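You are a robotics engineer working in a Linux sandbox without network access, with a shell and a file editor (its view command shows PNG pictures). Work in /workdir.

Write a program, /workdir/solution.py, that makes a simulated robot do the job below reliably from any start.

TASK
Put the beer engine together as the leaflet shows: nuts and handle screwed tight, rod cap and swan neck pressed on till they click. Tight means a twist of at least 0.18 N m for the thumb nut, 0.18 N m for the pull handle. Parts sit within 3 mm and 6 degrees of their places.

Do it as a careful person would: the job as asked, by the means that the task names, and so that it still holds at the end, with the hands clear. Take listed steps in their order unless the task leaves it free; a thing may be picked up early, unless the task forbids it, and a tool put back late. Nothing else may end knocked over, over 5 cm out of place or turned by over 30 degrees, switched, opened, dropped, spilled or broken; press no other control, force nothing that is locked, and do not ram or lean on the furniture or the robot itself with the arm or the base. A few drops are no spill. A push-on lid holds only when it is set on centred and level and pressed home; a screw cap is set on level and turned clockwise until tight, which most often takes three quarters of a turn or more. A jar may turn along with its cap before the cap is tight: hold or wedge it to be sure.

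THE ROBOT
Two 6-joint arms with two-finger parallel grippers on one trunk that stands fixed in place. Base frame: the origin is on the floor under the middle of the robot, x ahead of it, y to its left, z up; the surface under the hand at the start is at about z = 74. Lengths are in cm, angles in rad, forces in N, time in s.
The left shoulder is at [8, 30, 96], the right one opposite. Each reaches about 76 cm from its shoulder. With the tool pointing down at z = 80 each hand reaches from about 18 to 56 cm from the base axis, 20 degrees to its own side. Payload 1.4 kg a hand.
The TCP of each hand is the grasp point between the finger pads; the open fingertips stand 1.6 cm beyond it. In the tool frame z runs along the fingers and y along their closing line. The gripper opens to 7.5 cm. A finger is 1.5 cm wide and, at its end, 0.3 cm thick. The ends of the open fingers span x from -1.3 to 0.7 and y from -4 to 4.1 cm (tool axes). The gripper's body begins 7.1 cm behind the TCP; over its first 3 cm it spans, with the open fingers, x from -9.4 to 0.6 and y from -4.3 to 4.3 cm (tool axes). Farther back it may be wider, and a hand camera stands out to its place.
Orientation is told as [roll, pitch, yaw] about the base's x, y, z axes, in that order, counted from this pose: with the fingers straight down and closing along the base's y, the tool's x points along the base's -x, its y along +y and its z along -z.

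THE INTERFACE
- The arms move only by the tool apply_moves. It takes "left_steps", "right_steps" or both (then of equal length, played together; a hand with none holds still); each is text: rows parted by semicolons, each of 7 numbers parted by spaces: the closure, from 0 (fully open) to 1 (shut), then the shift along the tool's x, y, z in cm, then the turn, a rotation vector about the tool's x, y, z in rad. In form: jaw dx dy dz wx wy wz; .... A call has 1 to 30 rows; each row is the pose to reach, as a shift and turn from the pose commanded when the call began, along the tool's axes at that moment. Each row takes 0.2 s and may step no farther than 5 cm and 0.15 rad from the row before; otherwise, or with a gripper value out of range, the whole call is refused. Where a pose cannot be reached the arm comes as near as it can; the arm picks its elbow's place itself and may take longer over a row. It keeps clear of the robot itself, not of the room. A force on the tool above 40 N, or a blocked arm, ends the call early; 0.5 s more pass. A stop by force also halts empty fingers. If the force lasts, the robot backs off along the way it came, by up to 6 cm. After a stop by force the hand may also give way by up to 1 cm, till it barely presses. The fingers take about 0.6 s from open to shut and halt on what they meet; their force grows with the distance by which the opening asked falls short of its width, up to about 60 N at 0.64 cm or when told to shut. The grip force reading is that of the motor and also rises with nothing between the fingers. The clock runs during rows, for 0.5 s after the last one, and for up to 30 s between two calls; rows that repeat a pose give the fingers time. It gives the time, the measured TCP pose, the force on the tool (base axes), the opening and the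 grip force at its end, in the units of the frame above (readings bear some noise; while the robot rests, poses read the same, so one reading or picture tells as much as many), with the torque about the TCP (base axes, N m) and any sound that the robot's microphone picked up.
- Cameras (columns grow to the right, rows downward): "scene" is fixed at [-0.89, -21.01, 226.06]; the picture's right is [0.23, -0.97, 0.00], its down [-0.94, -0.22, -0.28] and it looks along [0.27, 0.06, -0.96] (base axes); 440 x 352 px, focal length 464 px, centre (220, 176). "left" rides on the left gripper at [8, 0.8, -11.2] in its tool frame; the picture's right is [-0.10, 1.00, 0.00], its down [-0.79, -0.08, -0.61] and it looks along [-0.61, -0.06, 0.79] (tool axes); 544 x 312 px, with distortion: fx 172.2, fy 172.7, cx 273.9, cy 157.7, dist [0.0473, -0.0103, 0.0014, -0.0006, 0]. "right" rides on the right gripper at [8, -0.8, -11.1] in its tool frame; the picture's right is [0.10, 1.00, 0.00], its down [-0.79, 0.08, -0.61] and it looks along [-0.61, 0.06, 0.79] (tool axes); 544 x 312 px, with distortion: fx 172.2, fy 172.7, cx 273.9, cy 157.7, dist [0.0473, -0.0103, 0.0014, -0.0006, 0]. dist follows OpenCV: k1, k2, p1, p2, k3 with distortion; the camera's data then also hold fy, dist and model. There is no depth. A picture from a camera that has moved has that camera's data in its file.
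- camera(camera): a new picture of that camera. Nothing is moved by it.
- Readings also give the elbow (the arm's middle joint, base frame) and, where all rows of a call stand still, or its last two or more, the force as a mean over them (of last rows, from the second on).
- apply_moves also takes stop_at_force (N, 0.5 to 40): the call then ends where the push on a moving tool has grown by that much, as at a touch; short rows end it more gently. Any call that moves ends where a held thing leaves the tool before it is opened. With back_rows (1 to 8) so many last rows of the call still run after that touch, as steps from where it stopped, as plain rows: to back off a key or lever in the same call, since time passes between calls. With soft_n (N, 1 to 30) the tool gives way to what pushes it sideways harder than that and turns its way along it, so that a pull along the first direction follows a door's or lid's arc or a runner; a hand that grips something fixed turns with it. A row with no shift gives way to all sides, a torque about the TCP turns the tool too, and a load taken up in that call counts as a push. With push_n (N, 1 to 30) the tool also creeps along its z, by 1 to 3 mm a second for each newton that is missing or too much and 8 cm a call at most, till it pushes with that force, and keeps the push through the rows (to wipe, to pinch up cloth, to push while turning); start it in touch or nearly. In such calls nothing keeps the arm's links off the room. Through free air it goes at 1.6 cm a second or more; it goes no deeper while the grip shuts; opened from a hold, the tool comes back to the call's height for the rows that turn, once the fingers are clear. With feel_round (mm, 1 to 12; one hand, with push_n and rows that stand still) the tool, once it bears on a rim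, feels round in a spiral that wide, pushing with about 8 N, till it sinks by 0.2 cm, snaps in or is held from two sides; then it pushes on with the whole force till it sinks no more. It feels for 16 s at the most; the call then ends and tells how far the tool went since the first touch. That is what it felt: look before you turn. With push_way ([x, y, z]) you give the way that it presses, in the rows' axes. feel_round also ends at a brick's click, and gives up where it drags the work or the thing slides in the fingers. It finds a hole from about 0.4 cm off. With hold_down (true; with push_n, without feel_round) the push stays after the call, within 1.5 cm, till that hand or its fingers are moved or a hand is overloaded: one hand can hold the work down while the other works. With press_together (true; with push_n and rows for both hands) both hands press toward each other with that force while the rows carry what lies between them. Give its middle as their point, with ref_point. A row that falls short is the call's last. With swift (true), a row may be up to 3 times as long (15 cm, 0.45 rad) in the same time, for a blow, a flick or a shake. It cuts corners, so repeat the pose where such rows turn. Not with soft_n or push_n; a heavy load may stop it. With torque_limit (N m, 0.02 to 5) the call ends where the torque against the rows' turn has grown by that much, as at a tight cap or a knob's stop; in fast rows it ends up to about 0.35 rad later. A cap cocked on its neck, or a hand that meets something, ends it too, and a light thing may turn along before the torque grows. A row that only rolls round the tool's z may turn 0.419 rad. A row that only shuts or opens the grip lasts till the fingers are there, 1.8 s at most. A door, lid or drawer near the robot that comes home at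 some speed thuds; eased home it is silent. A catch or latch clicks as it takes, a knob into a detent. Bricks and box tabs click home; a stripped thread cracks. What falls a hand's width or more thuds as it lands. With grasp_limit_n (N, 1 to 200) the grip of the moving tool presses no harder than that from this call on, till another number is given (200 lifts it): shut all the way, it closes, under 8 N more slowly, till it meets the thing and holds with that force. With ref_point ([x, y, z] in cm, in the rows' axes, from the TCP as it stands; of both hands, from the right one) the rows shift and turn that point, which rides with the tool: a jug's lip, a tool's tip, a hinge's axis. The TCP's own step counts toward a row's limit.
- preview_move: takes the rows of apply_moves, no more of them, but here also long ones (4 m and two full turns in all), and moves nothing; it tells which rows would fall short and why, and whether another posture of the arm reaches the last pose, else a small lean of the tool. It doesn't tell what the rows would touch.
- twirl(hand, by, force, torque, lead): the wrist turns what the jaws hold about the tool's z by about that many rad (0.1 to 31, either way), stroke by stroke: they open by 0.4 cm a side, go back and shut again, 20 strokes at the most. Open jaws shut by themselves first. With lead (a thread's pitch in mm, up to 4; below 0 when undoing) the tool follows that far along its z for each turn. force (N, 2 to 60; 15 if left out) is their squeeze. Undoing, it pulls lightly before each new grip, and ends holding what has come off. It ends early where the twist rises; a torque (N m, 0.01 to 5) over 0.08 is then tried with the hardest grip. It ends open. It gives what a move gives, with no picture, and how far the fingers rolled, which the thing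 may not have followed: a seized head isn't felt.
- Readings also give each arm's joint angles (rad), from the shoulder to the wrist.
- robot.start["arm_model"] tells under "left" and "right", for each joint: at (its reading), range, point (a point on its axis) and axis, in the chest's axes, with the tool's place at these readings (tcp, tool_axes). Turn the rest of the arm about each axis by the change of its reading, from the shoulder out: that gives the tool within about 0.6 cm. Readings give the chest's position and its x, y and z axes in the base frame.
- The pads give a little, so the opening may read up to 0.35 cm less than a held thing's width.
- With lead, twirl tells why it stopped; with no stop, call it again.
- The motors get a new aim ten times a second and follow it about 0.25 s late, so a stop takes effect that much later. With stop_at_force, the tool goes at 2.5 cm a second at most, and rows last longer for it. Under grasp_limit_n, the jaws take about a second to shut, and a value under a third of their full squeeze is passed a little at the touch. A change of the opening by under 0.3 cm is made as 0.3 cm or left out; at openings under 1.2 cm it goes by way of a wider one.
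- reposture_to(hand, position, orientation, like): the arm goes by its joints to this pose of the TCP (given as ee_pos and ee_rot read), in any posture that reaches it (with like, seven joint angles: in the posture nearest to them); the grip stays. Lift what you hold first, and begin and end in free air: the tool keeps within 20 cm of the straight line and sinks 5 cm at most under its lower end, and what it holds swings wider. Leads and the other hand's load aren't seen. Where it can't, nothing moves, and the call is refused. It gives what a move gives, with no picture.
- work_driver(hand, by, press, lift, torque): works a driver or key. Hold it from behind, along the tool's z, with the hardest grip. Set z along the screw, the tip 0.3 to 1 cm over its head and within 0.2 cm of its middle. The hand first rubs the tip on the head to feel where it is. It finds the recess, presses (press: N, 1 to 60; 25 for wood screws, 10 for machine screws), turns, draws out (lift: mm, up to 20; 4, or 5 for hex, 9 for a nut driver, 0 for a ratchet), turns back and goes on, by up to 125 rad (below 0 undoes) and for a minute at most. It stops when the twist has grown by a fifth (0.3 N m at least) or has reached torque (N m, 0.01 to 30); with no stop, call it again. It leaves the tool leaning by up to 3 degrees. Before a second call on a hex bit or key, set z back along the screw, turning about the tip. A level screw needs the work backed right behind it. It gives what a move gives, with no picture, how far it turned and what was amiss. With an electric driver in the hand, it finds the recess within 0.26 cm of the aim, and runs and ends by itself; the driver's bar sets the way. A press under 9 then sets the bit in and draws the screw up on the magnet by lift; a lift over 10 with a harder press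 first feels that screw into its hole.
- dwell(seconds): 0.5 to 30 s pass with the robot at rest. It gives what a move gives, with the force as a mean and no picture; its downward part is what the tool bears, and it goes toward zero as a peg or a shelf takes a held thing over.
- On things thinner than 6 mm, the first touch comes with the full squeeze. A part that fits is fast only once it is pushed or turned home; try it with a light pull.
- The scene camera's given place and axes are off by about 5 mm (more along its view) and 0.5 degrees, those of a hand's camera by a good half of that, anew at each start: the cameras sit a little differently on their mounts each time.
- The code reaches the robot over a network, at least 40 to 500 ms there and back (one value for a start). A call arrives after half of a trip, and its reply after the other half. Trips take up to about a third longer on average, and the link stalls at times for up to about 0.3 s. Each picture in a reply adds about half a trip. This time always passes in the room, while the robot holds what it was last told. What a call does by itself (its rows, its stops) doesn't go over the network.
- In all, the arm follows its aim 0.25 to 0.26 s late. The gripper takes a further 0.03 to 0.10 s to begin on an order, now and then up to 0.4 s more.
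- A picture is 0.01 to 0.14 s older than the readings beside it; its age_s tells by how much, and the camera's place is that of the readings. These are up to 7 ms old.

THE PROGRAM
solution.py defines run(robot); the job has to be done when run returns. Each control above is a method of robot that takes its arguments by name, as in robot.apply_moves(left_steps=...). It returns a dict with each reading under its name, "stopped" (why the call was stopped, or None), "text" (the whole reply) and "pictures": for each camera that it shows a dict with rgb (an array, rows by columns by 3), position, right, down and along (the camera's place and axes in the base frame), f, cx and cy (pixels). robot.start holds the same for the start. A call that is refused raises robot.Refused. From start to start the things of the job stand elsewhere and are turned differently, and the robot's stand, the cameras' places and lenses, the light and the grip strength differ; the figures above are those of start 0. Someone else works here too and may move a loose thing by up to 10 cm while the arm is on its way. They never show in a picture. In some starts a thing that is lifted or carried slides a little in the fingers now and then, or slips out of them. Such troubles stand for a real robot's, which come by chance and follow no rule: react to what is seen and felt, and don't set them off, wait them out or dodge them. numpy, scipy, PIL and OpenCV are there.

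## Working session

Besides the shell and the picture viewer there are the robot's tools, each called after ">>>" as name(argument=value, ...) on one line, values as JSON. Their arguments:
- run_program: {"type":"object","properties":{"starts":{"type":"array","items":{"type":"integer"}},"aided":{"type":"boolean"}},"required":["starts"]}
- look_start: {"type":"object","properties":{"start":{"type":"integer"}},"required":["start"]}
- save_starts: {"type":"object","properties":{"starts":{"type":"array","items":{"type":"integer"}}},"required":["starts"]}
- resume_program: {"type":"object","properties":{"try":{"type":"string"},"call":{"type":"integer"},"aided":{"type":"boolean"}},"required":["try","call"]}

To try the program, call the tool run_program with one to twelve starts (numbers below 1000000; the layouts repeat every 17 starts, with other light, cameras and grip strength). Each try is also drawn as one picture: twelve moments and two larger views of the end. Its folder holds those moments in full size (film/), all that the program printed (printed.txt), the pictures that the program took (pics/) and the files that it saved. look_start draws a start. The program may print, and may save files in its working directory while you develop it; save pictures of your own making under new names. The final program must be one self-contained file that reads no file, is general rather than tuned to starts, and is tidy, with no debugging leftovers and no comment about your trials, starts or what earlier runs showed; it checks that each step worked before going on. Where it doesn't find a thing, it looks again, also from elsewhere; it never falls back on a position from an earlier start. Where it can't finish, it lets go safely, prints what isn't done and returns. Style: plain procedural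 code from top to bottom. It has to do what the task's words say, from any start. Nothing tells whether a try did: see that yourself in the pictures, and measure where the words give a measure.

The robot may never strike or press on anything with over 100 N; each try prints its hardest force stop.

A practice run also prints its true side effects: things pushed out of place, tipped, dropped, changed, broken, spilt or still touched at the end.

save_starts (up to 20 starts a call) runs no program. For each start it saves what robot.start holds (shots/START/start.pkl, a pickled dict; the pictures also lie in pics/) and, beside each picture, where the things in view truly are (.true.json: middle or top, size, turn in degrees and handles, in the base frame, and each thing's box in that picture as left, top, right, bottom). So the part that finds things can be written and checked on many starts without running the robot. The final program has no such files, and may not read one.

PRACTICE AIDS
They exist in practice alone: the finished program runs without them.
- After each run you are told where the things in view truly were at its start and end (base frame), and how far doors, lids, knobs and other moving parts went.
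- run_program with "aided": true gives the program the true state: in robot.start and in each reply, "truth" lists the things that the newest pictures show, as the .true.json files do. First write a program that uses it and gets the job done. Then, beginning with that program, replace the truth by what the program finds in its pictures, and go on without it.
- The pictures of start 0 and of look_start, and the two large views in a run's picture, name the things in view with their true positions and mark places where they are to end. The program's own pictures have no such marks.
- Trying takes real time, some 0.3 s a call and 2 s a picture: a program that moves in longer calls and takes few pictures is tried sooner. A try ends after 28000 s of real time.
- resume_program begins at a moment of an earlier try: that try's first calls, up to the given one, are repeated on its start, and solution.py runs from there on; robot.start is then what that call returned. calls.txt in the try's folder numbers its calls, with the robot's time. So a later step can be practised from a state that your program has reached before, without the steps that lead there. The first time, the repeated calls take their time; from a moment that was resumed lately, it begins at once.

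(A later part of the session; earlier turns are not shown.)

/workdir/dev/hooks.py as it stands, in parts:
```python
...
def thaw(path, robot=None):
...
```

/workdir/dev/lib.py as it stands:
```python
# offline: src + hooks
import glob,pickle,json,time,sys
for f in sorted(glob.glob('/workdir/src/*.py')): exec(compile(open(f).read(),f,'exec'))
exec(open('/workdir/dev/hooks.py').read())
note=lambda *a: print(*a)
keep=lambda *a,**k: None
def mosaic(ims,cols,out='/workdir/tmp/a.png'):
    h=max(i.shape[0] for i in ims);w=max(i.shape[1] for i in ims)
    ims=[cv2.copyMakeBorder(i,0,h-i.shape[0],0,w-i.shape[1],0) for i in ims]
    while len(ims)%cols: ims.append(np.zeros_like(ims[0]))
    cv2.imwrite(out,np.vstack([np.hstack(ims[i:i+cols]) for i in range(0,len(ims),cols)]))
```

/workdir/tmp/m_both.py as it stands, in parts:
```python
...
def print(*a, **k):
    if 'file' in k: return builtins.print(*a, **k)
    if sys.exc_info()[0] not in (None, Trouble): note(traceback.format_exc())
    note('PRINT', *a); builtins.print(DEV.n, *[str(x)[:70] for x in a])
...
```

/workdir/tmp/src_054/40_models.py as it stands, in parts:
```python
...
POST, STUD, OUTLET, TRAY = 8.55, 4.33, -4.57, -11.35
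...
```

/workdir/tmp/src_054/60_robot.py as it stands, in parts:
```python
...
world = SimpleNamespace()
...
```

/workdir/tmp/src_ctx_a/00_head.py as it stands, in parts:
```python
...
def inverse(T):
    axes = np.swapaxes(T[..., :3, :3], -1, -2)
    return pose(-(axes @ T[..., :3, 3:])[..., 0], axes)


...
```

View /workdir/tmp/a.png

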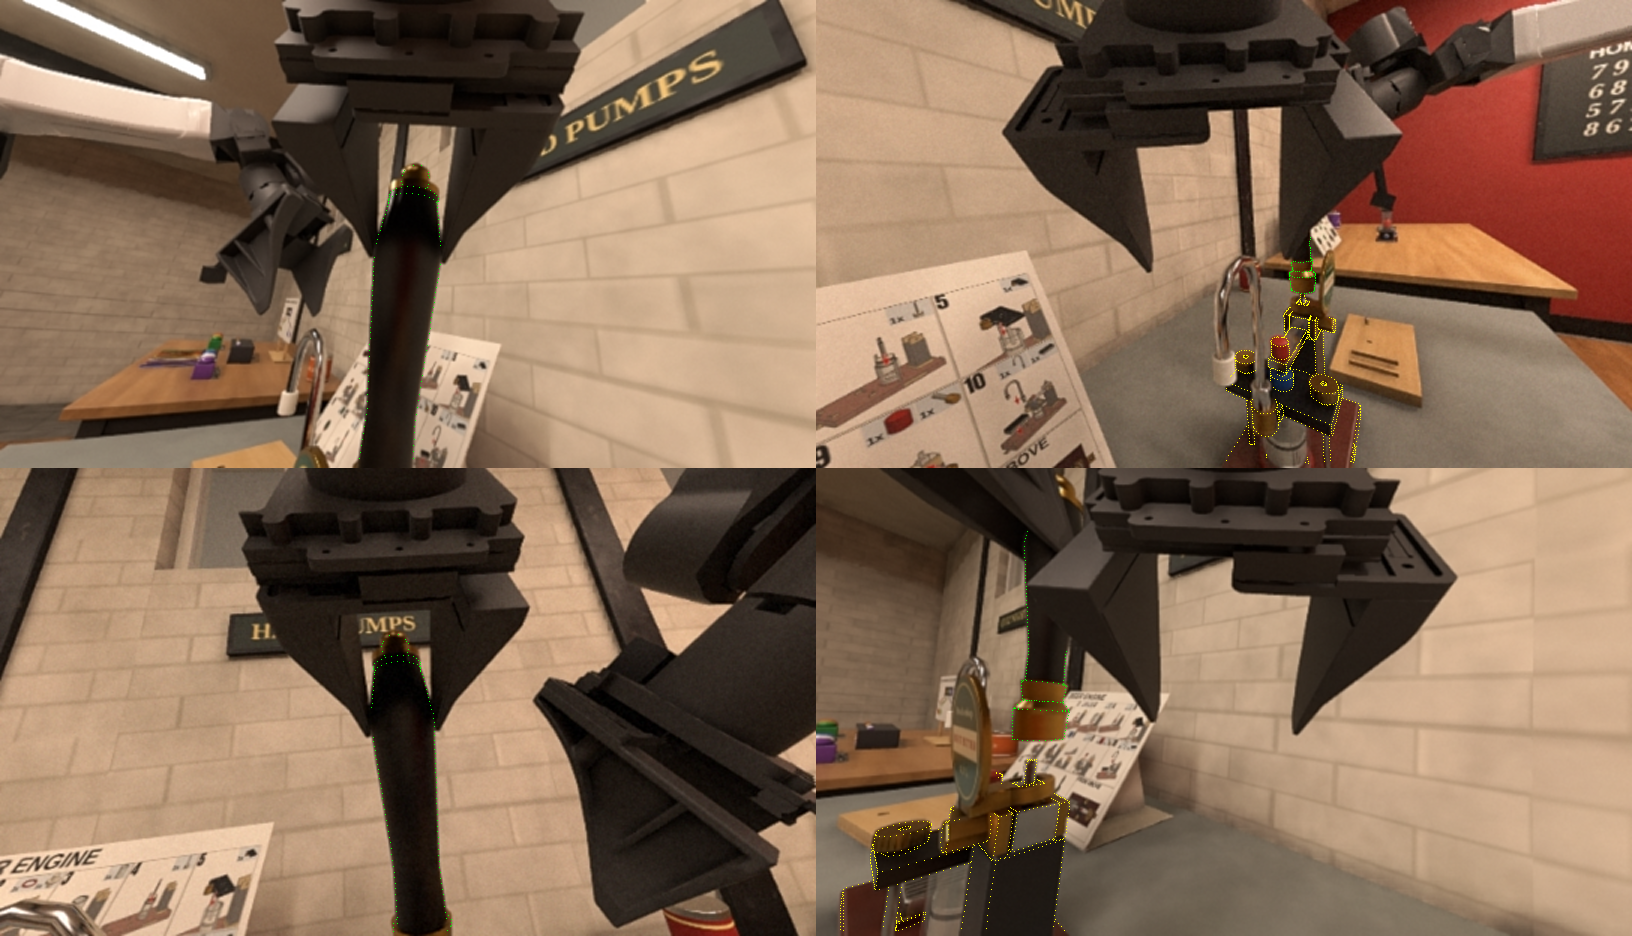

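```bash
cd /workdir && cat src/78_survey.py
```

```text
# ---------------------------------------------------------------- surveying the table

def new_thing(name, body, T, sunk=0):
    """A thing on the table. A part comes free by its lift, and may lean by about so many radians."""
    return SimpleNamespace(name=name, shape=body, T=T, kind=KINDS.get(name), placed=False, sure=True, failures=[], doubts=0,
                           merit=0, lift=(sunk + 2.5) * EZ, lean=0.025 if sunk else 0.008)


@contextmanager
def keeping_above(near, far):
    """Keeps all moves above what may stand unseen on the table, up to these heights on its near and its far part."""
    room = shape([], unseen=box(15, 100, -90, 90, -1, near, GLASS) + box(66, 100, -90, 90, -1, far, GLASS))
    world.things.insert(0, new_thing("unseen things", room, shift(z=TABLE)))
    try:
        yield
    finally:
        world.things.pop(0)


def picture_from(arm, tools):
    """A list with a picture from the first of the tool poses that the arm finds a way to, or an empty one."""
    for tool in tools:
        rows = route(arm, tool, OPEN, 2)
        if rows is not None:
            follow(arm, rows, OPEN)
            return [look(arm)]
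    return []


def table_views(arm):
    """Pictures that together show all of the arm's half of the table from near by."""
    cells = np.array([(x, SIDE[arm.side] * y, TABLE) for x in range(21, 80, 5) for y in range(0, 68, 5)])
    foci = cells[world.chance.permutation(len(cells))[:12]]
    tools, eyes = (np.concatenate(column) for column in zip(*(
        viewpoints(arm, focus, (27, 31, 36, 44), (45, 60, 74, 88), obstacles(arm=arm)) for focus in foci)))
    shown = in_picture(arm, tools, cells) * (30 / length(eyes[:, None] - cells)) ** 3
    views, covered = [], np.zeros(len(cells))
    for _ in range(7):
        gain = (1 - np.exp(-shown)) @ np.exp(-1.5 * covered) * (1 - 0.002 * pace(tools, now(arm)))
        views += picture_from(arm, tools[np.argsort(-gain)[:24:6]])
        covered += shown[pace(tools, now(arm)).argmin()]
        shown[length(eyes - (now(arm) @ arm.mount)[:3, 3]) < 7] = 0
    return views


def close_views(part):
    """Pictures of a part from near by and from several sides."""
    focus = centre_of(part)[:3, 3]
    arm, views = world.arms[int(focus[1] < 0)], []
    park(other(arm))
    tools, eyes = viewpoints(arm, focus, (16, 20, 25, 32, 42), (20, 35, 50, 65), obstacles(arm=arm))
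    hiding, around = opaque(scenery(part)), focus + (2 + part.kind.span.max() / 2) * DIRECTIONS
    worth = np.array([0.1 + (first_hits(hiding, eye, focus[None], 0.4).min() > 0.95) for eye in eyes])
    worth *= in_picture(arm, tools, around).mean(1) ** 4 / length(eyes - focus) ** 2
    for _ in range(3):
        views += picture_from(arm, tools[np.argsort(-worth)[:24:6]])
        worth *= length(unit(eyes - focus) - unit((now(arm) @ arm.mount)[:3, 3] - focus))
    return views


def survey(pictures_of):
    """Takes pictures with each arm in turn, keeping above anything that may stand on the table."""
    with keeping_above(22, 27):
        views = [view for arm in world.arms if park(other(arm)) for view in pictures_of(arm)]
        park(world.arms[-1])
    return views


def learn_from(views):
    """Calibrates the arms by views, and puts each view where it was truly taken from."""
    for view in views * 2:
        sight_engine(view)
        calibrate()
    for view in views:
        arm = view.arm
        view.tool = tool_at(arm, joints(arm.side, view.read) + arm.offsets)
        view.T, view.hands[0] = view.tool @ arm.mount, (view.hands[0][0], view.tool)
        locate(view, CAMERA_PLAY)


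def find_large(views, name, body):
    """The best fit of a large thing that stands on the table."""
    thing = new_thing(name, body, None)
    return examine(views, thing, guesses(views, thing)[:4], (0.7, 0.7, 0, 0, 0, 0.04))[0]


def rank(views, part, poses):
    """Puts a part at the best fit near the poses, and notes whether another way of lying fits nearly as well."""
    fits = examine(views, part, poses)
    for found in fits:
        found.merit *= 1 if found.T[2, :3] @ part.kind.rests[0, 2, :3] > 0.95 else 0.8
    best = max(fits, key=lambda found: found.merit)
    axes = slice(2 if len(part.kind.spins) > 1 else 0, 3)
    rivals = [found.merit for found in fits if np.abs(found.T - best.T)[:3, axes].max() > 0.4]
    part.T, part.merit, part.sure = best.T, best.merit, best.merit > 1.25 * max(rivals + [0.18])
    return fits


def look_closer(part, fits):
    """Checks the places of the fits from near by, till one of them clearly shows the part."""
    middles, best = carry(np.array([found.T for found in fits]), [part.kind.middle]), (0, part.T)
    height = part.kind.span.max() + 1 if len(fits) > 1 else 0
    for i in peaks(np.array([found.merit for found in fits]), middles, 5, 3):
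        part.T = fits[i].T
        with keeping_above(height, height):
            views = close_views(part)
        read_colours(views, part)
        grid = TABLE_GRID[length((TABLE_GRID - middles[i])[:, :2]) < 5]
        if views and len(grid):
            rank(views, part, [part.T, *guesses(views, part, np.repeat(grid, 8, 0))])
            best = max(best, (part.merit, part.T), key=lambda entry: entry[0])
        if best[0] > 0.24:
            break
    (part.merit, part.T), part.sure = best, best[0] > 0.15


def find_moved(views, part):
    """Finds anew the other loose parts that no longer show where they were."""
    for thing in world.things:
        if thing.merit and not thing.placed and thing is not part and examine(views, thing, [thing.T])[0].score < 0.55 * thing.merit:
            last = thing.T
            read_colours(views, thing)
            rank(views, thing, [last, *guesses(views, thing)])
            thing.T = thing.T if thing.sure else last


def find_things(views):
    """Finds the table, what stands on it, and the parts."""
    read_colours(views)
    world.table = find_table(views)
    read_colours(views)
    for name, body, held in HOLDERS:
        found = find_large(views, name, merge([(body, np.eye(4))] + [(KINDS[part].shape, at) for part, at, _ in held]))
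        if found.score < 0.2:
            raise Trouble(f"the {name} is not in sight")
        world.things.append(new_thing(name, body, found.T))
        world.things += [new_thing(part, KINDS[part].shape, found.T @ at, sunk) for part, at, sunk in held]
    for name, shown, room in BYSTANDERS:
        found = find_large(views, name, shown)
        if found.score > 0.2:
            world.things.append(new_thing(name, room, found.T))
    loose = []
    for name in LOOSE_PARTS:
        if len(loose) in (0, 4, 9):
            read_colours(views)
        part = new_thing(name, KINDS[name].shape, None)
        loose.append((part, rank(views, part, guesses(views, part))))
        world.things.append(part)
    for part, fits in loose:
        if not part.sure:
            look_closer(part, fits)


def get_bearings():
    """Finds the engine, calibrates the arms by it, and finds all the other things."""
    world.engine, world.things, world.table = shift(z=-TABLE), [], table_top((17, -76), (100, 76))
    world.errors, world.doubt, world.sightings = np.zeros(36), np.eye(36), {}
    for arm in world.arms:
        glide(arm, shift(z=max(102 - arm.read[2, 3], 0)) @ now(arm), 3)
    views = survey(table_views)
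    for arm in world.arms:
        find_mount(arm, [view for view in views if view.arm is arm])
    read_colours(views)
    world.engine = world.guess = find_large(views, "engine", BASE).T
    views += survey(lambda arm: engine_views(arm, 4, (24, 30, 37, 45, 53), (30, 42, 55, 68)))
    learn_from(views)
    if min(sum(seer is arm for seer, _, _ in world.sightings.values()) for arm in world.arms) < 4:
        raise Trouble("the engine is not in sight")
    find_things(views)
    for arm in world.arms:
        park(other(arm))
        learn_from(engine_views(arm, 3, (22, 30, 40, 50), (10, 20)))
```

```bash
cd /workdir && for s in 43 54 55 56 59 60 62 65 66 67; do echo "== $s"; grep -E "SPOUT|FORCED|PLAN swan|SEATED swan|torque_limit': 0.6|PRINT swan" runs/054_start$s/log.txt | sed -E 's/ +/ /g; s/^\[([0-9]+) [^]]*\]/\1/; s/est-true.*yaw/true/; s/\(est.*//; s/final True width 0.82//; s/stopped in row ([0-9]+) [^:]*:/stop\1/; s/stops so far.*N//' | cut -c1-130; done
```

```text
== 43
989 PLAN swan neck left score 0.58  tilt 80 az 30 G [ 0.36 -0.63 8.42]
1070 FORCED -6.0
1071 SEATED swan neck 0.14 [-4.74 0.08 10.9 ] z[-0.4 -0.2] yaw-0.1
1085 SPOUT -2.3 [-4.57 0.02 10.66] z[0.1 0. ] yaw-2.3 3 3 true -93.0 
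== 54
884 PLAN swan neck left score 0.65  tilt 60 az 30 G [ 0.52 -0.91 8.99]
1030 SEATED swan neck -0.04 [-4.85 0.47 10.72] z[-0.3 -1.2] yaw0.4
1044 SPOUT 2.6 [-4.54 0.02 10.64] z[0.2 0.1] yaw2.6 3 3 true -88.0 
== 55
1454 PLAN swan neck left score 0.76  tilt 55 az 30 G [ 0.5 -0.87 9.08]
1561 FORCED -6.0
1562 SEATED swan neck -0.02 [-4.89 0.58 10.74] z[ 0.4 -1.5] yaw0.2
1576 SPOUT -5.8 [-4.56 -0.01 10.71] z[ 0. -0.2] yaw-5.8 2 3 true -95.0 
1584 . l 8 {'torque_limit': 0.6} at [-3.84 -1. 20.01] F [-4 4 0] w 0.9 
1593 SPOUT -5.1 [-4.58 0.01 10.68] z[-0.1 -0. ] yaw-5.1 3 3 true -95.0 
1601 . l 8 {'torque_limit': 0.6} at [-3.83 -1.04 19.9 ] F [-6 5 1] w 0.9 
1610 SPOUT -5.1 [-4.57 -0. 10.7 ] z[-0. -0.1] yaw-5.1 3 3 true -95.0 
1618 . l 8 {'torque_limit': 0.6} at [-3.86 -1. 19.95] F [-5 6 2] w 0.9 
1627 SPOUT -5.4 [-4.58 0.01 10.72] z[-0. -0.1] yaw-5.4 3 3 true -95.0 
1635 . l 8 {'torque_limit': 0.6} at [-3.86 -1.02 19.97] F [-5 6 0] w 0.9 
1637 PRINT swan neck: the swan neck points past the drip catcher
1645 PLAN swan neck left score 0.75  tilt 55 az 30 G [ 0.5 -0.87 9.08]
1694 SEATED swan neck -0.12 [-4.77 0.3 10.64] z[ 0.2 -0.5] yaw0.7
1708 SPOUT 1.4 [-4.56 0.01 10.68] z[ 0.1 -0.1] yaw1.4 3 3 true -89.0 
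== 56
965 PLAN swan neck left score 0.61  tilt 80 az 30 G [ 0.36 -0.63 8.42]
1148 PRINT swan neck: the swan neck does not find its way in
1170 SEATED swan neck 0.09 [-4.58 0. 10.85] z[-0.2 -0.9] yaw0.9
1183 SPOUT 4.7 [-4.51 0. 10.66] z[ 0.6 -0. ] yaw4.7 3 3 true -85.0 
1191 . l 8 {'torque_limit': 0.6} at [-4.22 -0.64 19.36] F [ 6 -6 0] w 0.9 
1200 SPOUT 4.9 [-4.51 0. 10.66] z[ 0.7 -0.1] yaw4.9 3 3 true -85.0 
1208 . l 8 {'torque_limit': 0.6} at [-4.28 -0.64 19.3 ] F [ 3 -4 0] w 0.9 
1217 SPOUT 4.7 [-4.51 -0. 10.67] z[ 0.7 -0.1] yaw4.7 3 3 true -85.0 
1225 . l 8 {'torque_limit': 0.6} at [-4.26 -0.57 19.44] F [ 2 -5 1] w 0.9 
1234 SPOUT 4.7 [-4.52 0. 10.66] z[ 0.6 -0.1] yaw4.7 3 3 true -85.0 
1242 . l 8 {'torque_limit': 0.6} at [-4.27 -0.58 19.37] F [ 6 -6 -1] w 0.9 
1244 PRINT swan neck: the swan neck points past the drip catcher
1252 PLAN swan neck right score 0.47  tilt 55 az 30 G [ 0.5 -0.87 9.08]
1290 SEATED swan neck -0.02 [-4.68 0.07 10.74] z[ 0.5 -0. ] yaw0.8
1304 SPOUT 0.4 [-4.54 0. 10.65] z[ 0.3 -0.1] yaw0.4 3 3 true -90.0 
== 59
868 PLAN swan neck left score 0.62  tilt 60 az 30 G [ 0.52 -0.91 8.99]
873 PRINT swan neck: the swan neck is not where it was
911 PLAN swan neck left score 0.47  tilt 80 az 30 G [ 0.36 -0.63 8.42]
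950 FORCED -6.0
951 SEATED swan neck 0.07 [-4.65 0.13 10.83] z[-0.4 -0.6] yaw0.3
964 SPOUT -4.9 [-4.53 -0.01 10.65] z[ 0.4 -0.2] yaw-4.9 3 3 true -95.0 
972 . l 8 {'torque_limit': 0.6} at [-4.28 -0.63 19.42] F [-1 0 0] w 0.9 
981 SPOUT -4.1 [-4.54 -0.01 10.67] z[ 0.5 -0.2] yaw-4.1 3 3 true -95.0 
989 . l 8 {'torque_limit': 0.6} at [-4.23 -0.64 19.33] F [-9 4 2] w 0.9 
998 SPOUT -4.3 [-4.54 -0.02 10.7 ] z[ 0.5 -0.2] yaw-4.3 3 3 true -95.0 
1006 . l 8 {'torque_limit': 0.6} at [-4.27 -0.64 19.34] F [-8 3 2] w 0.9 
1015 SPOUT -4.4 [-4.54 -0.02 10.66] z[ 0.4 -0.2] yaw-4.4 3 3 true -95.0 
1023 . l 8 {'torque_limit': 0.6} at [-4.18 -0.66 19.35] F [-6 2 0] w 0.9 
1025 PRINT swan neck: the swan neck points past the drip catcher
1033 PLAN swan neck left score 0.51  tilt 90 az 30 G [ 0.35 -0.61 8.3 ]
1074 SEATED swan neck 0.05 [-4.7 0.03 10.81] z[-1. 0.4] yaw1.3
1086 SPOUT -1.2 [-4.52 0. 10.64] z[ 0.5 -0.1] yaw-1.2 3 3 true -91.0 
== 60
966 PLAN swan neck left score 0.59  tilt 80 az 30 G [ 0.36 -0.63 8.42]
1143 PRINT swan neck: the swan neck does not find its way in
1183 SEATED swan neck 0.23 [-4.78 0.49 10.99] z[-0.2 -1.1] yaw0.5
1197 SPOUT 3.8 [-4.53 0.01 10.65] z[ 0.3 -0.1] yaw3.8 3 3 true -86.0 
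1205 . l 8 {'torque_limit': 0.6} at [-4.26 -0.68 19.41] F [ 1 -3 2] w 0.9 
1214 SPOUT 3.3 [-4.54 0.01 10.64] z[ 0.2 -0.1] yaw3.3 3 3 true -86.0 
1222 . l 8 {'torque_limit': 0.6} at [-4.28 -0.59 19.39] F [ 5 -5 0] w 0.9 
1231 SPOUT 3.6 [-4.55 0.01 10.66] z[ 0.1 -0. ] yaw3.6 3 3 true -86.0 
1239 . l 8 {'torque_limit': 0.6} at [-4.27 -0.69 19.43] F [ 0 -3 0] w 0.9 
1248 SPOUT 3.9 [-4.55 0.02 10.63] z[0.2 0.1] yaw3.9 3 3 true -86.0 
1256 . l 8 {'torque_limit': 0.6} at [-4.22 -0.62 19.44] F [ 5 -5 2] w 0.9 
1258 PRINT swan neck: the swan neck points past the drip catcher
1266 PLAN swan neck right score 0.49  tilt 55 az 30 G [ 0.5 -0.87 9.08]
1300 SEATED swan neck -0.03 [-4.73 0.28 10.73] z[ 0.5 -0.6] yaw0.6
1314 SPOUT 0.1 [-4.56 0.01 10.68] z[0.1 0. ] yaw0.1 3 3 true -90.0 
== 62
846 PLAN swan neck right score 0.43  tilt 60 az 30 G [ 0.52 -0.91 8.99]
882 SEATED swan neck 0.13 [-4.71 0.05 10.89] z[-0.1 0.2] yaw0.1
897 SPOUT 0.9 [-4.58 -0.01 10.68] z[-0.1 -0.3] yaw0.9 3 3 true -90.0 
== 65
885 PLAN swan neck left score 0.67  tilt 55 az 30 G [ 0.5 -0.87 9.08]
921 FORCED 6.0
922 SEATED swan neck 0.03 [-4.65 0.16 10.79] z[ 0.4 -0.4] yaw0.2
935 SPOUT 2.3 [-4.59 0.04 10.73] z[-0.4 0.3] yaw2.3 3 3 true -85.0 
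== 66
813 PLAN swan neck right score 0.48  tilt 55 az 30 G [ 0.5 -0.87 9.08]
854 SEATED swan neck 0.11 [-4.67 0.02 10.87] z[ 0.9 -1.3] yaw0.1
870 SPOUT 1.0 [-4.52 0.04 10.66] z[0.3 0.6] yaw1.0 3 3 true -90.0 
== 67
907 PLAN swan neck right score 0.51  tilt 55 az 30 G [ 0.5 -0.87 9.08]
945 FORCED -6.0
946 SEATED swan neck 0.04 [-4.63 0.18 10.8 ] z[ 0.4 -0.4] yaw-0.3
959 SPOUT -7.1 [-4.55 -0.01 10.68] z[ 0.1 -0.1] yaw-7.1 3 3 true -97.0 
967 . r 8 {'torque_limit': 0.6} at [-3.83 -0.76 20.03] F [-5 -2 3] w 0.9 
976 SPOUT -7.1 [-4.54 -0.02 10.67] z[ 0.3 -0.2] yaw-7.1 3 3 true -97.0 
984 . r 8 {'torque_limit': 0.6} at [-3.7 -0.7 19.96] F [-9 -2 0] w 0.9 
993 SPOUT -6.9 [-4.54 -0.01 10.67] z[ 0.2 -0.1] yaw-6.9 3 3 true -97.0 
1001 . r 8 {'torque_limit': 0.6} at [-3.72 -0.69 20. ] F [-4 -1 2] w 0.9 
1010 SPOUT -7.0 [-4.54 -0.02 10.67] z[ 0.2 -0.1] yaw-7.0 3 3 true -97.0 
1018 . r 8 {'torque_limit': 0.6} at [-3.75 -0.77 19.92] F [-4 0 0] w 0.9 
1020 PRINT swan neck: the swan neck points past the drip catcher
1079 PLAN swan neck right score 0.51  tilt 55 az 30 G [ 0.5 -0.87 9.08]
1113 SEATED swan neck 0.03 [-4.62 0.17 10.79] z[ 0.2 -0.6] yaw-0.2
1127 SPOUT -1.7 [-4.53 -0.01 10.63] z[ 0.2 -0.1] yaw-1.7 3 3 true -92.0 
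```

```bash
cd /workdir && export OMP_NUM_THREADS=1; cat > tmp/errs.py <<'E'
import glob,re,sys,numpy as np
k=int(sys.argv[1])
for run in sorted(glob.glob('runs/'+sys.argv[2]+'_*')):
    L=open(run+'/log.txt').read().split('\n'); on=False; out=[]
    g=[l for l in L if ('CHECK rod cap' in l or 'CHECK gland' in l or 'CHECK cylinder head' in l) and 'est-true' in l]
    if not g: continue
    et=lambda l: np.array(re.search(r'est-true \[(.*?)\]',l)[1].split(),float)
    gauge=np.mean([et(l) for l in g],0); ms=[]; plan=''; load=None
    def flush():
        if ms:
            E=np.array([m[0] for m in ms]); f=lambda e: f"[{-e[1]:+.2f} {e[0]:+.2f}]"
            print(run[5:].replace('_start',':'),plan,'n',len(ms),'load',f(load),'first',f(E[0]),'third',f(E[min(2,len(E)-1)]),'mean',f(E.mean(0)),re.sub(' +',' ',ms[min(1,len(ms)-1)][1]).replace('0.','.'))
        ms.clear()
    for l in L:
        if f'STEP {k} ' in l: on=True
        if f'STEP {k+1} ' in l: on=False
        if not on: continue
        if 'PLAN' in l: flush(); plan=re.search(r'(left|right)',l)[0][0]+re.search(r' tilt.*az -?\d+',l)[0].replace('tilt ','')+' z'+l.split()[-1].strip(']')[:3]
        if 'est-true' in l and '] load' in l and not ms: load=et(l)-gauge
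        if 'est-true' in l and '] measure' in l: ms.append((et(l)-gauge,re.search(r'scores (\[.*?\] \[.*?\])',l)[1]))
    flush()
E
python3 tmp/errs.py 12 '05[24]'; python3 tmp/errs.py 14 '05[24]'
```

```text
052:18 l 55 az 30 z9.0 n 6 load [-0.47 +0.15] first [-0.24 -0.01] third [-0.27 +0.04] mean [-0.23 +0.03] [.42 .41 .45 .33 .19 .47] [435 166 96 918 120 140]
052:22 l 80 az 30 z8.4 n 22 load [-0.31 -0.10] first [-0.19 -0.01] third [-0.28 +0.13] mean [-0.33 +0.24] [.42 .33 .28 .35 .18 .29] [ 280 181 59 1309 126 131]
052:22 l 90 az -0 z n 8 load [-0.46 +0.14] first [-0.21 +0.05] third [-0.15 +0.07] mean [-0.10 +0.04] [.37 .26 .41 .41 .19 .44] [ 384 168 192 1166 87 132]
052:23 l 55 az 30 z9.0 n 6 load [-0.48 +0.21] first [-0.31 -0.00] third [-0.22 -0.03] mean [-0.32 +0.02] [.37 .34 .38 .45 .18 .49] [404 178 100 917 110 141]
052:25 l 60 az 30 z6.4 n 14 load [-0.60 +0.39] first [-0.41 +0.31] third [-0.43 +0.40] mean [-0.46 +0.39] [.35 .33 .38 .35 .17 .28] [ 553 131 145 1338 61 185]
052:25 l 65 az -0 z n 10 load [-0.13 -0.22] first [-0.11 -0.20] third [-0.16 -0.05] mean [-0.15 -0.08] [.41 .28 .41 .4 .3 .51] [656 130 186 922 121 141]
052:30 l 55 az 30 z9.0 n 5 load [-0.39 +0.23] first [-0.20 -0.07] third [-0.31 +0.08] mean [-0.26 +0.04] [.42 .45 .39 .41 .22 .51] [300 167 68 880 122 144]
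052:34 r 55 az 30 z9.0 n 6 load [-0.12 +0.07] first [-0.15 -0.05] third [-0.14 -0.09] mean [-0.14 -0.08] [.4 .38 .44 .37 .36 .45] [260 145 74 887 196 198]
052:36 l 55 az 30 z9.0 n 6 load [-0.46 +0.21] first [-0.25 -0.04] third [-0.25 -0.05] mean [-0.25 -0.04] [.41 .38 .49 .45 .24 .51] [389 168 85 877 118 144]
052:37 l 60 az 30 z6.4 n 9 load [-0.53 +0.27] first [-0.39 +0.23] third [-0.34 +0.24] mean [-0.32 +0.34] [.37 .31 .5 .43 .13 .44] [ 500 137 122 1346 99 176]
052:41 l 65 az 30 z6.1 n 9 load [-0.78 +0.49] first [-0.33 +0.24] third [-0.37 +0.24] mean [-0.29 +0.16] [.46 .32 .46 .45 .22 .49] [ 395 145 128 1262 75 137]
052:44 l 60 az 30 z6.4 n 10 load [-0.64 +0.53] first [-0.56 +0.46] third [-0.50 +0.48] mean [-0.47 +0.54] [.41 .31 .45 .4 .18 .31] [ 514 137 135 1341 52 187]
052:45 r 60 az 30 z6.4 n 6 load [-0.04 -0.22] first [+0.15 -0.49] third [+0.19 -0.44] mean [+0.08 -0.16] [.39 .35 .43 .34 .18 .28] [ 456 100 130 1005 113 199]
052:48 l 60 az 30 z6.4 n 18 load [-0.09 -0.33] first [+0.12 -0.36] third [+0.11 -0.34] mean [+0.05 -0.23] [.39 .26 .45 .41 .26 .38] [ 479 116 125 1347 112 177]
054:43 l 80 az 30 z8.4 n 17 load [-0.41 +0.14] first [-0.13 +0.08] third [-0.19 +0.04] mean [-0.05 -0.11] [.49 .42 .39 .43 .26 .35] [ 348 181 58 1328 127 154]
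054:54 l 60 az 30 z8.9 n 33 load [-0.37 +0.03] first [-0.33 +0.08] third [-0.37 +0.08] mean [-0.41 +0.19] [.37 .3 .39 .45 .3 .53] [ 361 183 83 1273 134 152]
054:55 l 55 az 30 z9.0 n 23 load [-0.39 +0.05] first [-0.19 +0.03] third [-0.23 +0.04] mean [-0.27 +0.08] [.37 .37 .37 .37 .24 .46] [ 410 164 95 1265 127 150]
054:55 l 55 az 30 z9.0 n 9 load [-0.35 -0.06] first [-0.25 -0.09] third [-0.29 -0.02] mean [-0.28 -0.01] [.35 .37 .4 .35 .24 .47] [413 178 97 830 117 138]
054:56 l 80 az 30 z8.4 n 45 load [-0.21 -0.15] first [-0.16 -0.04] third [-0.05 -0.04] mean [-0.01 -0.14] [.46 .37 .32 .4 .29 .27] [ 257 177 66 1293 137 164]
054:56 r 55 az 30 z9.0 n 7 load [-0.18 +0.11] first [-0.05 -0.15] third [-0.10 -0.15] mean [-0.09 -0.12] [.45 .37 .41 .38 .45 .33] [279 128 84 998 221 199]
054:59 l 80 az 30 z8.4 n 7 load [-0.21 -0.18] first [-0.25 -0.10] third [-0.23 -0.05] mean [-0.19 -0.02] [.45 .41 .38 .45 .39 .48] [ 298 182 59 1025 77 135]
054:59 l 90 az 30 z n 8 load [+0.11 -0.47] first [-0.15 -0.09] third [-0.10 -0.02] mean [-0.16 -0.01] [.38 .35 .49 .43 .27 .52] [371 142 96 900 52 134]
054:60 l 80 az 30 z8.4 n 49 load [-0.58 +0.24] first [-0.19 +0.20] third [-0.18 +0.19] mean [-0.05 -0.03] [.48 .38 .43 .39 .19 .38] [ 370 170 76 1337 120 148]
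054:60 r 55 az 30 z9.0 n 6 load [-0.10 +0.02] first [-0.03 +0.01] third [-0.05 -0.06] mean [-0.05 -0.06] [.41 .39 .36 .35 .4 .48] [303 136 82 816 237 193]
054:62 r 60 az 30 z8.9 n 6 load [-0.21 +0.04] first [+0.08 -0.26] third [+0.02 -0.13] mean [+0.01 -0.14] [.44 .35 .41 .4 .31 .37] [262 139 72 998 124 198]
054:65 l 55 az 30 z9.0 n 6 load [-0.41 -0.02] first [-0.14 -0.16] third [-0.17 -0.14] mean [-0.13 -0.12] [.39 .36 .43 .4 .27 .52] [431 155 92 899 104 140]
054:66 r 55 az 30 z9.0 n 7 load [-0.09 +0.09] first [+0.04 -0.12] third [-0.02 -0.08] mean [-0.06 -0.07] [.53 .4 .42 .4 .35 .37] [ 244 121 81 1000 122 200]
054:67 r 55 az 30 z9.0 n 7 load [-0.34 +0.24] first [-0.11 -0.05] third [-0.13 -0.10] mean [-0.08 -0.07] [.44 .39 .4 .34 .33 .43] [389 135 98 835 207 196]
054:67 r 55 az 30 z9.0 n 6 load [+0.16 -0.06] first [-0.08 -0.11] third [-0.09 -0.10] mean [-0.06 -0.09] [.44 .43 .38 .33 .33 .42] [414 139 95 849 221 195]
052:18 r 65 az 70 z13. n 5 load [+0.79 +0.16] first [+0.61 +0.20] third [+0.44 +0.09] mean [+0.53 +0.17] [.26 .35 . .39 .48 .39] [ 26 161 0 634 234 189]
052:22 r 65 az 50 z n 13 load [+0.15 +0.23] first [+0.20 +0.19] third [+0.20 +0.23] mean [+0.19 +0.16] [.3 .6 . .28 .22 .11] [ 26 164 0 980 102 174]
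052:23 r 60 az 60 z13. n 6 load [+0.15 +0.17] first [+0.17 +0.15] third [+0.04 +0.02] mean [+0.05 +0.07] [.14 .59 . .31 .37 .26] [ 46 192 0 896 112 182]
052:25 r 70 az 55 z n 13 load [+0.84 +0.09] first [+0.84 +0.07] third [+0.76 +0.17] mean [+0.63 +0.17] [.05 .58 . .32 .37 .29] [ 23 147 0 918 94 178]
052:30 r 65 az 60 z n 2 load [+0.31 +0.20] first [+0.29 +0.18] third [+0.11 +0.08] mean [+0.20 +0.13] [.18 .55 . .4 .42 .34] [ 70 180 0 896 95 182]
052:30 l 65 az -0 z n 9 load [-0.24 -0.01] first [-0.25 -0.05] third [-0.35 -0.05] mean [-0.22 -0.04] [. .64 . .32 .45 .42] [ 0 150 0 670 152 74]
052:34 r 45 az 35 z13. n 6 load [+0.32 +0.13] first [+0.22 +0.18] third [+0.16 +0.16] mean [+0.18 +0.15] [.31 .52 .1 .39 .52 .35] [149 204 10 925 148 159]
052:36 l 50 az -0 z14. n 8 load [-0.24 +0.01] first [-0.25 -0.25] third [-0.30 -0.18] mean [-0.13 -0.16] [.09 .55 . .37 .5 .42] [ 12 166 0 654 148 96]
052:37 r 70 az 55 z n 7 load [+0.04 +0.55] first [+0.14 +0.48] third [+0.41 +0.51] mean [+0.16 +0.34] [.1 .51 . .38 .28 .31] [ 22 134 0 914 93 173]
052:41 r 55 az 45 z13. n 13 load [+0.24 +0.13] first [+0.24 +0.13] third [+0.18 +0.13] mean [+0.27 +0.13] [.14 .57 . .43 .53 .39] [ 36 173 0 902 215 184]
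052:44 r 60 az 55 z13. n 6 load [+0.10 +0.17] first [+0.17 +0.12] third [+0.16 +0.08] mean [+0.09 +0.06] [.05 .54 . .42 .41 .29] [ 33 175 0 877 100 185]
052:45 r 45 az 35 z13. n 5 load [+0.24 -0.01] first [+0.24 +0.03] third [+0.16 -0.05] mean [+0.17 -0.05] [.33 .57 .36 .33 .49 .24] [110 195 17 924 146 186]
052:48 r 70 az 55 z n 14 load [+0.28 +0.45] first [+0.48 +0.29] third [+0.51 +0.29] mean [+0.51 +0.27] [.14 .55 . .37 .51 .26] [ 30 161 0 880 214 182]
054:54 r 70 az 55 z n 50 load [+0.37 +0.32] first [+0.56 +0.16] third [+0.44 +0.16] mean [+0.51 +0.17] [. .45 . .45 .5 .3 ] [ 0 134 0 669 148 188]
054:55 r 55 az 55 z13. n 5 load [+0.15 +0.28] first [+0.36 +0.13] third [+0.12 +0.03] mean [+0.19 +0.11] [. .57 . .36 .44 .19] [ 2 186 0 693 210 155]
054:56 r 65 az 50 z n 5 load [+0.18 +0.08] first [+0.20 +0.07] third [+0.21 +0.06] mean [+0.18 +0.08] [. .61 . .41 .34 .27] [ 0 160 0 791 111 183]
054:59 r 70 az 55 z n 5 load [+0.66 +0.19] first [+0.65 +0.19] third [+0.36 +0.07] mean [+0.45 +0.14] [. .6 . .39 .49 .33] [ 0 158 0 721 96 186]
054:60 r 65 az 50 z n 13 load [+0.36 +0.19] first [+0.43 +0.13] third [+0.37 +0.14] mean [+0.36 +0.15] [. .6 . .38 .42 .27] [ 0 154 0 742 83 175]
054:62 r 45 az 35 z13. n 6 load [+0.18 -0.06] first [+0.09 -0.00] third [+0.10 -0.00] mean [+0.08 -0.01] [.28 .5 .41 .48 .61 .41] [ 59 195 15 681 201 194]
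054:65 r 70 az 55 z n 69 load [+0.78 +0.08] first [+0.54 +0.21] third [+0.58 +0.27] mean [+0.53 +0.26] [. .64 . .44 .39 .26] [ 0 137 0 666 103 190]
054:65 l 70 az -0 z n 8 load [-0.34 -0.09] first [-0.33 +0.04] third [-0.31 +0.08] mean [-0.21 +0.07] [. .58 . .42 .48 .39] [ 0 150 0 450 158 98]
054:66 r 55 az 35 z13. n 14 load [+0.42 -0.02] first [+0.34 +0.08] third [+0.43 +0.03] mean [+0.34 +0.04] [. .57 . .42 .57 .32] [ 0 164 0 726 206 181]
054:67 r 55 az 35 z13. n 5 load [+0.23 +0.04] first [+0.23 +0.03] third [+0.22 +0.05] mean [+0.25 +0.06] [.1 .58 . .35 .5 .22] [ 5 179 0 736 203 188]
```

```bash
cd /workdir && export OMP_NUM_THREADS=1; ls runs/054_start54/snaps | grep measure_swan | head -8; ls runs/054_start60/snaps | grep measure_swan | head -8; python3 - <<'E'
import cv2,glob,numpy as np
rows=[]
for r,idx in (('054_start54',(2,3)),('054_start60',(2,3)),('054_start56',(2,3))):
    f=sorted(glob.glob(f'runs/{r}/snaps/*measure_swan*'))
    rows.append(np.hstack([cv2.imread(f[i]) for i in idx]))
cv2.imwrite('tmp/a.png',np.vstack(rows))
E
python3 - <<'E'
exec(open("/workdir/dev/lib.py").read())
for r in ('054_start54','054_start55','054_start60','054_start56','054_start65','054_start62','054_start59'):
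    d=thaw(sorted(glob.glob(f'runs/{r}/ck/*v_measure_swan*'))[2])
    print(r,[(inverse(world.engine)@v.T)[:3,3]-(OUTLET,0,12.3) for v in d['views']])
E
```

```text
0902_9_measure_swan_neck.jpg
0905_0_measure_swan_neck.jpg
0908_1_measure_swan_neck.jpg
0911_2_measure_swan_neck.jpg
0917_3_measure_swan_neck.jpg
0920_4_measure_swan_neck.jpg
0923_5_measure_swan_neck.jpg
0929_6_measure_swan_neck.jpg
0984_8_measure_swan_neck.jpg
0987_9_measure_swan_neck.jpg
0990_0_measure_swan_neck.jpg
0996_1_measure_swan_neck.jpg
0999_2_measure_swan_neck.jpg
1004_3_measure_swan_neck.jpg
1007_4_measure_swan_neck.jpg
1013_5_measure_swan_neck.jpg
054_start54 [array([  6.12, -13.04,   8.22]), array([ 29.47, -29.45,   9.97])]
054_start55 [array([  6.96, -13.18,   9.49]), array([ 30.31, -29.18,   9.96])]
054_start60 [array([  6.24, -12.76,   3.03]), array([ 17.19, -45.05,  21.03])]
054_start56 [array([  5.97, -11.85,   3.52]), array([ 16.99, -45.2 ,  21.69])]
054_start65 [array([  6.69, -13.28,   8.81]), array([ 28.59, -19.33,   9.53])]
054_start62 [array([  8.34, -11.92,   8.26]), array([-20.05, -16.53,   7.14])]
054_start59 [array([  5.88, -12.07,   2.69]), array([ 33.25, -21.  ,  18.9 ])]
```

View /workdir/tmp/a.png

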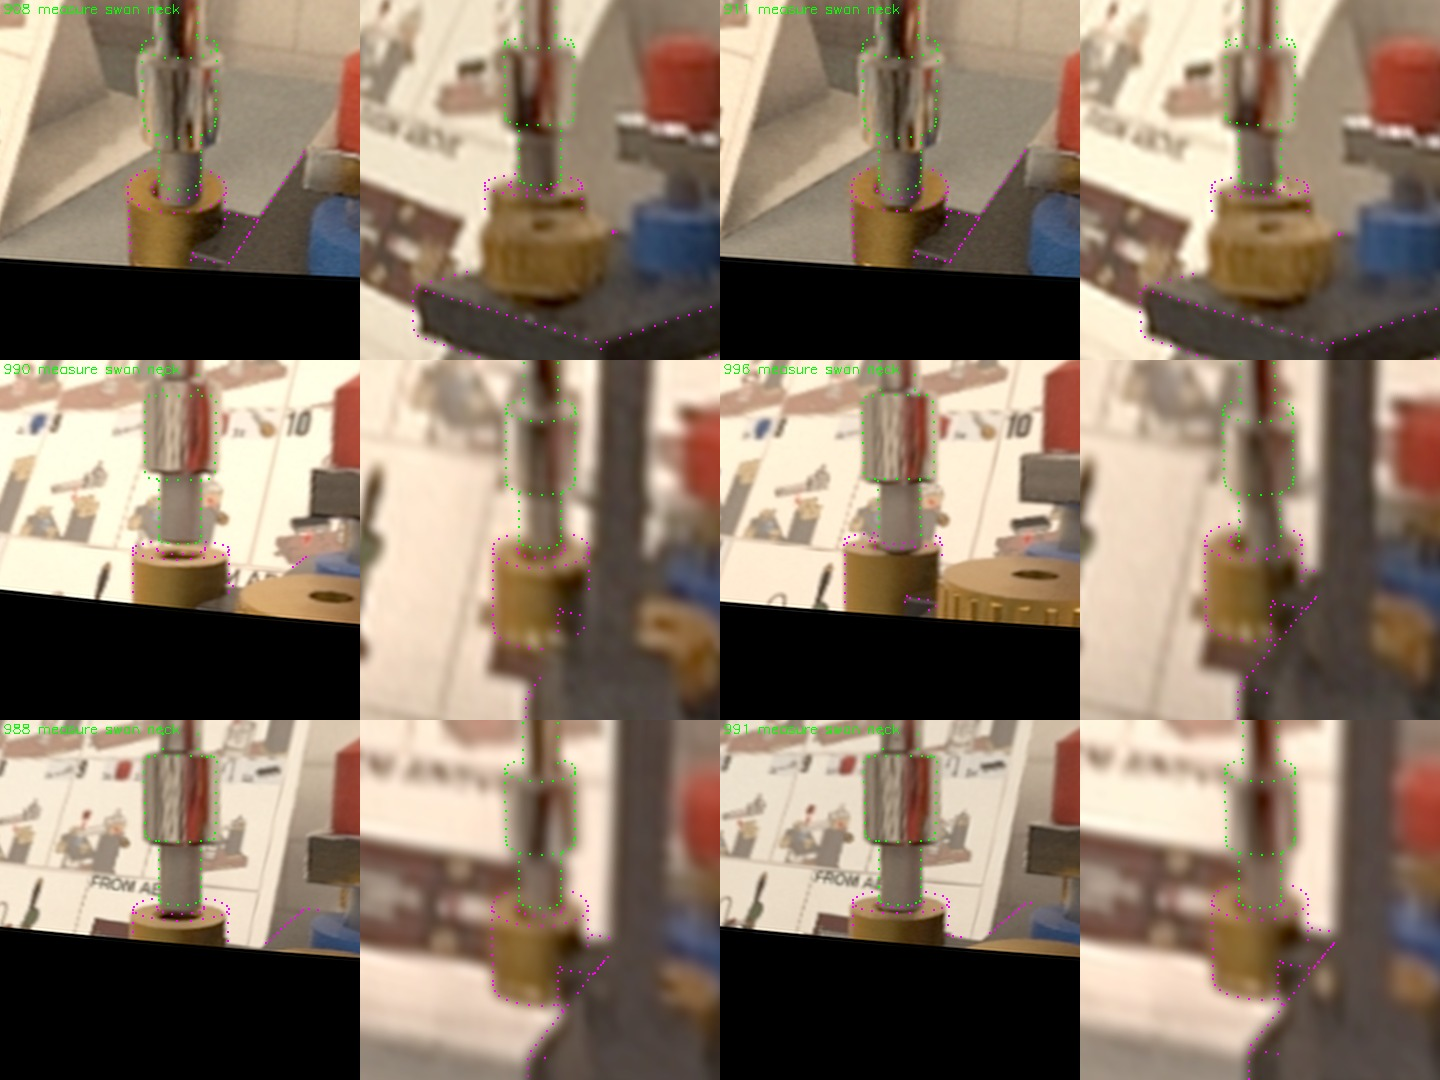

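```bash
cd /workdir && ls runs | sed 's/_.*//' | uniq | tr '\n' ' '; python3 tmp/errs.py 12 '04[0-9]' 2>&1 | cut -c1-150; python3 tmp/errs.py 12 '05[01]' | cut -c1-150; cat tmp/ny.py; for r in 046 047 048 049 050 051 052; do python3 tmp/ny.py $r | cut -c1-160; done
```

```text
002 003 004 005 006 007 008 009 010 011 012 013 014 015 016 017 018 020 021 022 023 024 025 026 027 028 029 030 031 032 033 034 035 036 037 038 039 040 041 042 043 044 045 046 047 048 049 050 051 052 053 054 047:17 r 50 az 75 z6.6 n 5 load [-0.39 +0.46] first [-0.07 +0.13] third [-0.18 +0.06] mean [-0.11 +0.02] [.38 .12 .25 .39 .39 .34] [237 45 40 949 218 
047:20 l 60 az 30 z6.1 n 11 load [-0.53 +0.11] first [-0.26 -0.05] third [-0.19 +0.14] mean [-0.21 +0.11] [.39 .24 .47 .4 .27 .48] [501 113 135 772 44
047:24 l 60 az 30 z6.1 n 7 load [-0.47 +0.02] first [-0.10 -0.02] third [-0.08 +0.02] mean [-0.08 -0.02] [.42 .23 .55 .34 .3 .43] [533 123 144 766 47 
047:26 l 80 az 30 z8.4 n 7 load [-0.44 -0.06] first [-0.10 -0.21] third [-0.12 -0.16] mean [-0.11 -0.13] [.42 .37 .42 .42 .24 .51] [321 184 67 893 85 
047:27 l 60 az 30 z6.1 n 6 load [-0.46 +0.33] first [-0.36 +0.19] third [-0.33 +0.20] mean [-0.32 +0.23] [.42 .27 .48 .38 .19 .48] [471 135 129 796 58
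047:28 r 60 az 75 z8.9 n 7 load [-0.01 -0.10] first [-0.09 +0.09] third [+0.01 +0.16] mean [-0.04 +0.14] [.38 .32 .23 .48 .44 .48] [149 75 34 978 168 
047:29 l 60 az 30 z6.1 n 11 load [-0.57 +1.13] first [-0.36 +0.62] third [-0.26 +0.81] mean [-0.29 +0.60] [.5 .29 .47 .35 .11 .45] [445 174 130 781 61
047:31 l 65 az 30 z n 6 load [-0.27 -0.01] first [-0.03 -0.20] third [-0.06 -0.12] mean [-0.08 -0.07] [.4 .35 .34 .37 .13 .43] [478 147 117 766 60 119
047:32 r 55 az 60 z6.5 n 6 load [+0.32 +0.30] first [+0.10 +0.18] third [+0.14 +0.26] mean [+0.10 +0.21] [.44 .28 .3 .46 .43 .44] [302 70 61 982 223 1
047:33 r 55 az 60 z6.5 n 7 load [-0.28 +0.17] first [-0.06 +0.01] third [-0.12 -0.03] mean [-0.08 +0.04] [.44 .32 .34 .43 .36 .44] [ 307 66 59 1009 13
051:26 l 80 az 30 z8.4 n 8 load [-0.39 +0.04] first [-0.23 +0.05] third [-0.14 -0.05] mean [-0.13 -0.05] [.44 .34 .38 .46 .32 .47] [ 305 189 63 1069 8
import glob,re,sys
for r in sys.argv[1:]:
  for run in sorted(glob.glob(f'runs/{r}_*')):
    out=[]
    for l in open(run+'/log.txt'):
        if 'swan neck' in l:
            if 'PLAN' in l: out.append('|'+re.search(r'tilt.*',l)[0].replace('  ',' '))
            elif 'SEATED' in l: out.append('S')
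            elif re.search('measure|CHECK',l):
                m=re.search(r'true tilt (\S+) yaw (\S+)',l); e=re.search(r'\] yaw(\S+)',l)
                if m: out.append(f"{float(m[2])+90:.0f}({float(e[1]):.0f})")
    if out: print(run[5:],' '.join(out[:3]+(['..']+out[-6:] if len(out)>9 else out[3:])))
047_start17 |tilt 50 az 75 G [ 0.91 -0.24 6.66] 7(2) 5(0) 5(0) 5(2) S 4(2) 4(1)
047_start19 |tilt 55 az 60 G [ 0.6 -0.34 6.24]
047_start20 |tilt 60 az 30 G [ 0.35 -0.61 6.18] 2(3) -1(-0) .. 0(0) 0(-0) 0(-1) S 1(-0) 1(-1)
047_start24 |tilt 60 az 30 G [ 0.35 -0.61 6.18] 1(-0) 1(-0) .. 2(0) 2(0) 2(1) S 3(2) 3(0)
047_start26 |tilt 80 az 30 G [ 0.36 -0.63 8.42] 0(-1) 0(-0) .. 1(-0) 1(-0) 2(1) S 2(1) 2(0)
047_start27 |tilt 60 az 30 G [ 0.35 -0.61 6.18] 0(-0) 0(-0) 0(0) 0(-0) 1(1) S 1(0) 1(-0)
047_start28 |tilt 60 az 75 G [ 1.01 -0.27 8.99] 0(-2) 3(-0) .. 3(-0) 4(-1) 6(1) S 6(0) 6(2)
047_start29 |tilt 60 az 30 G [ 0.35 -0.61 6.18] 20(5) 15(1) .. 10(-2) 11(0) 11(0) 10(-0) 11(6) S
047_start31 |tilt 65 az 30 G [ 0.54 -0.94 6.4 ] -1(-1) -1(-1) 0(-0) 1(0) 1(1) S 1(0) 1(1)
047_start32 |tilt 55 az 60 G [ 0.87 -0.5  6.58] 7(-1) 8(-0) 8(-0) 9(-1) 11(2) S 10(5) 10(7)
047_start33 |tilt 55 az 60 G [ 0.87 -0.5  6.58] 0(0) -1(-0) .. 0(-0) 0(-0) 1(0) S 2(-0) 2(0)
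051_start26 |tilt 80 az 30 G [ 0.36 -0.63 8.42] 1(2) -1(-0) .. 0(0) 0(-0) 1(0) S 1(0) 1(-1)
052_start18 |tilt 55 az 30 G [ 0.5 -0.87 9.08] 0(-1) 0(-0) 0(-0) 1(0) 1(0) S 1(0) 1(-0)
052_start22 |tilt 80 az 30 G [ 0.36 -0.63 8.42] 0(0) -1(-0) .. 0(0) 0(-0) 1(1) S 1(0) 1(-0)
052_start23 |tilt 55 az 30 G [ 0.5 -0.87 9.08] -2(-2) 0(-1) 0(-0) 1(-0) 1(0) S 1(0) 1(-0)
052_start25 |tilt 60 az 30 G [ 0.52 -0.91 6.49] -3(-1) -2(-1) .. 0(-0) 0(0) 0(-1) S 0(-1) 0(-0)
052_start30 |tilt 55 az 30 G [ 0.5 -0.87 9.08] -1(-0) 0(0) 0(0) 0(0) S 1(1) 1(0)
052_start34 |tilt 55 az 30 G [ 0.5 -0.87 9.08] -2(-1) -1(0) -1(0) -2(0) -1(0) S -1(0) -1(-0)
052_start36 |tilt 55 az 30 G [ 0.5 -0.87 9.08] 0(-1) 0(-0) 1(-0) 1(-0) 2(0) S 2(1) 2(0)
052_start37 |tilt 60 az 30 G [ 0.52 -0.91 6.49] 2(1) 0(0) .. 1(0) 0(-0) 0(0) S 1(1) 1(-0)
052_start41 |tilt 65 az 30 G [ 0.36 -0.62 6.11] 0(2) -2(-0) .. -1(0) -1(-0) -2(-1) S -1(-1) -1(-1)
052_start44 |tilt 60 az 30 G [ 0.52 -0.91 6.49] -1(0) -2(-0) .. -1(0) -1(0) -1(-0) S -1(-0) -1(-1)
052_start45 |tilt 60 az 30 G [ 0.52 -0.91 6.49] 1(-1) 2(-0) 2(-0) 2(-4) 5(0) S 5(1) 5(2)
052_start48 |tilt 60 az 30 G [ 0.52 -0.91 6.49] 1(-1) 2(-0) .. 1(-0) 1(0) 2(1) S 2(2) 2(0)
```

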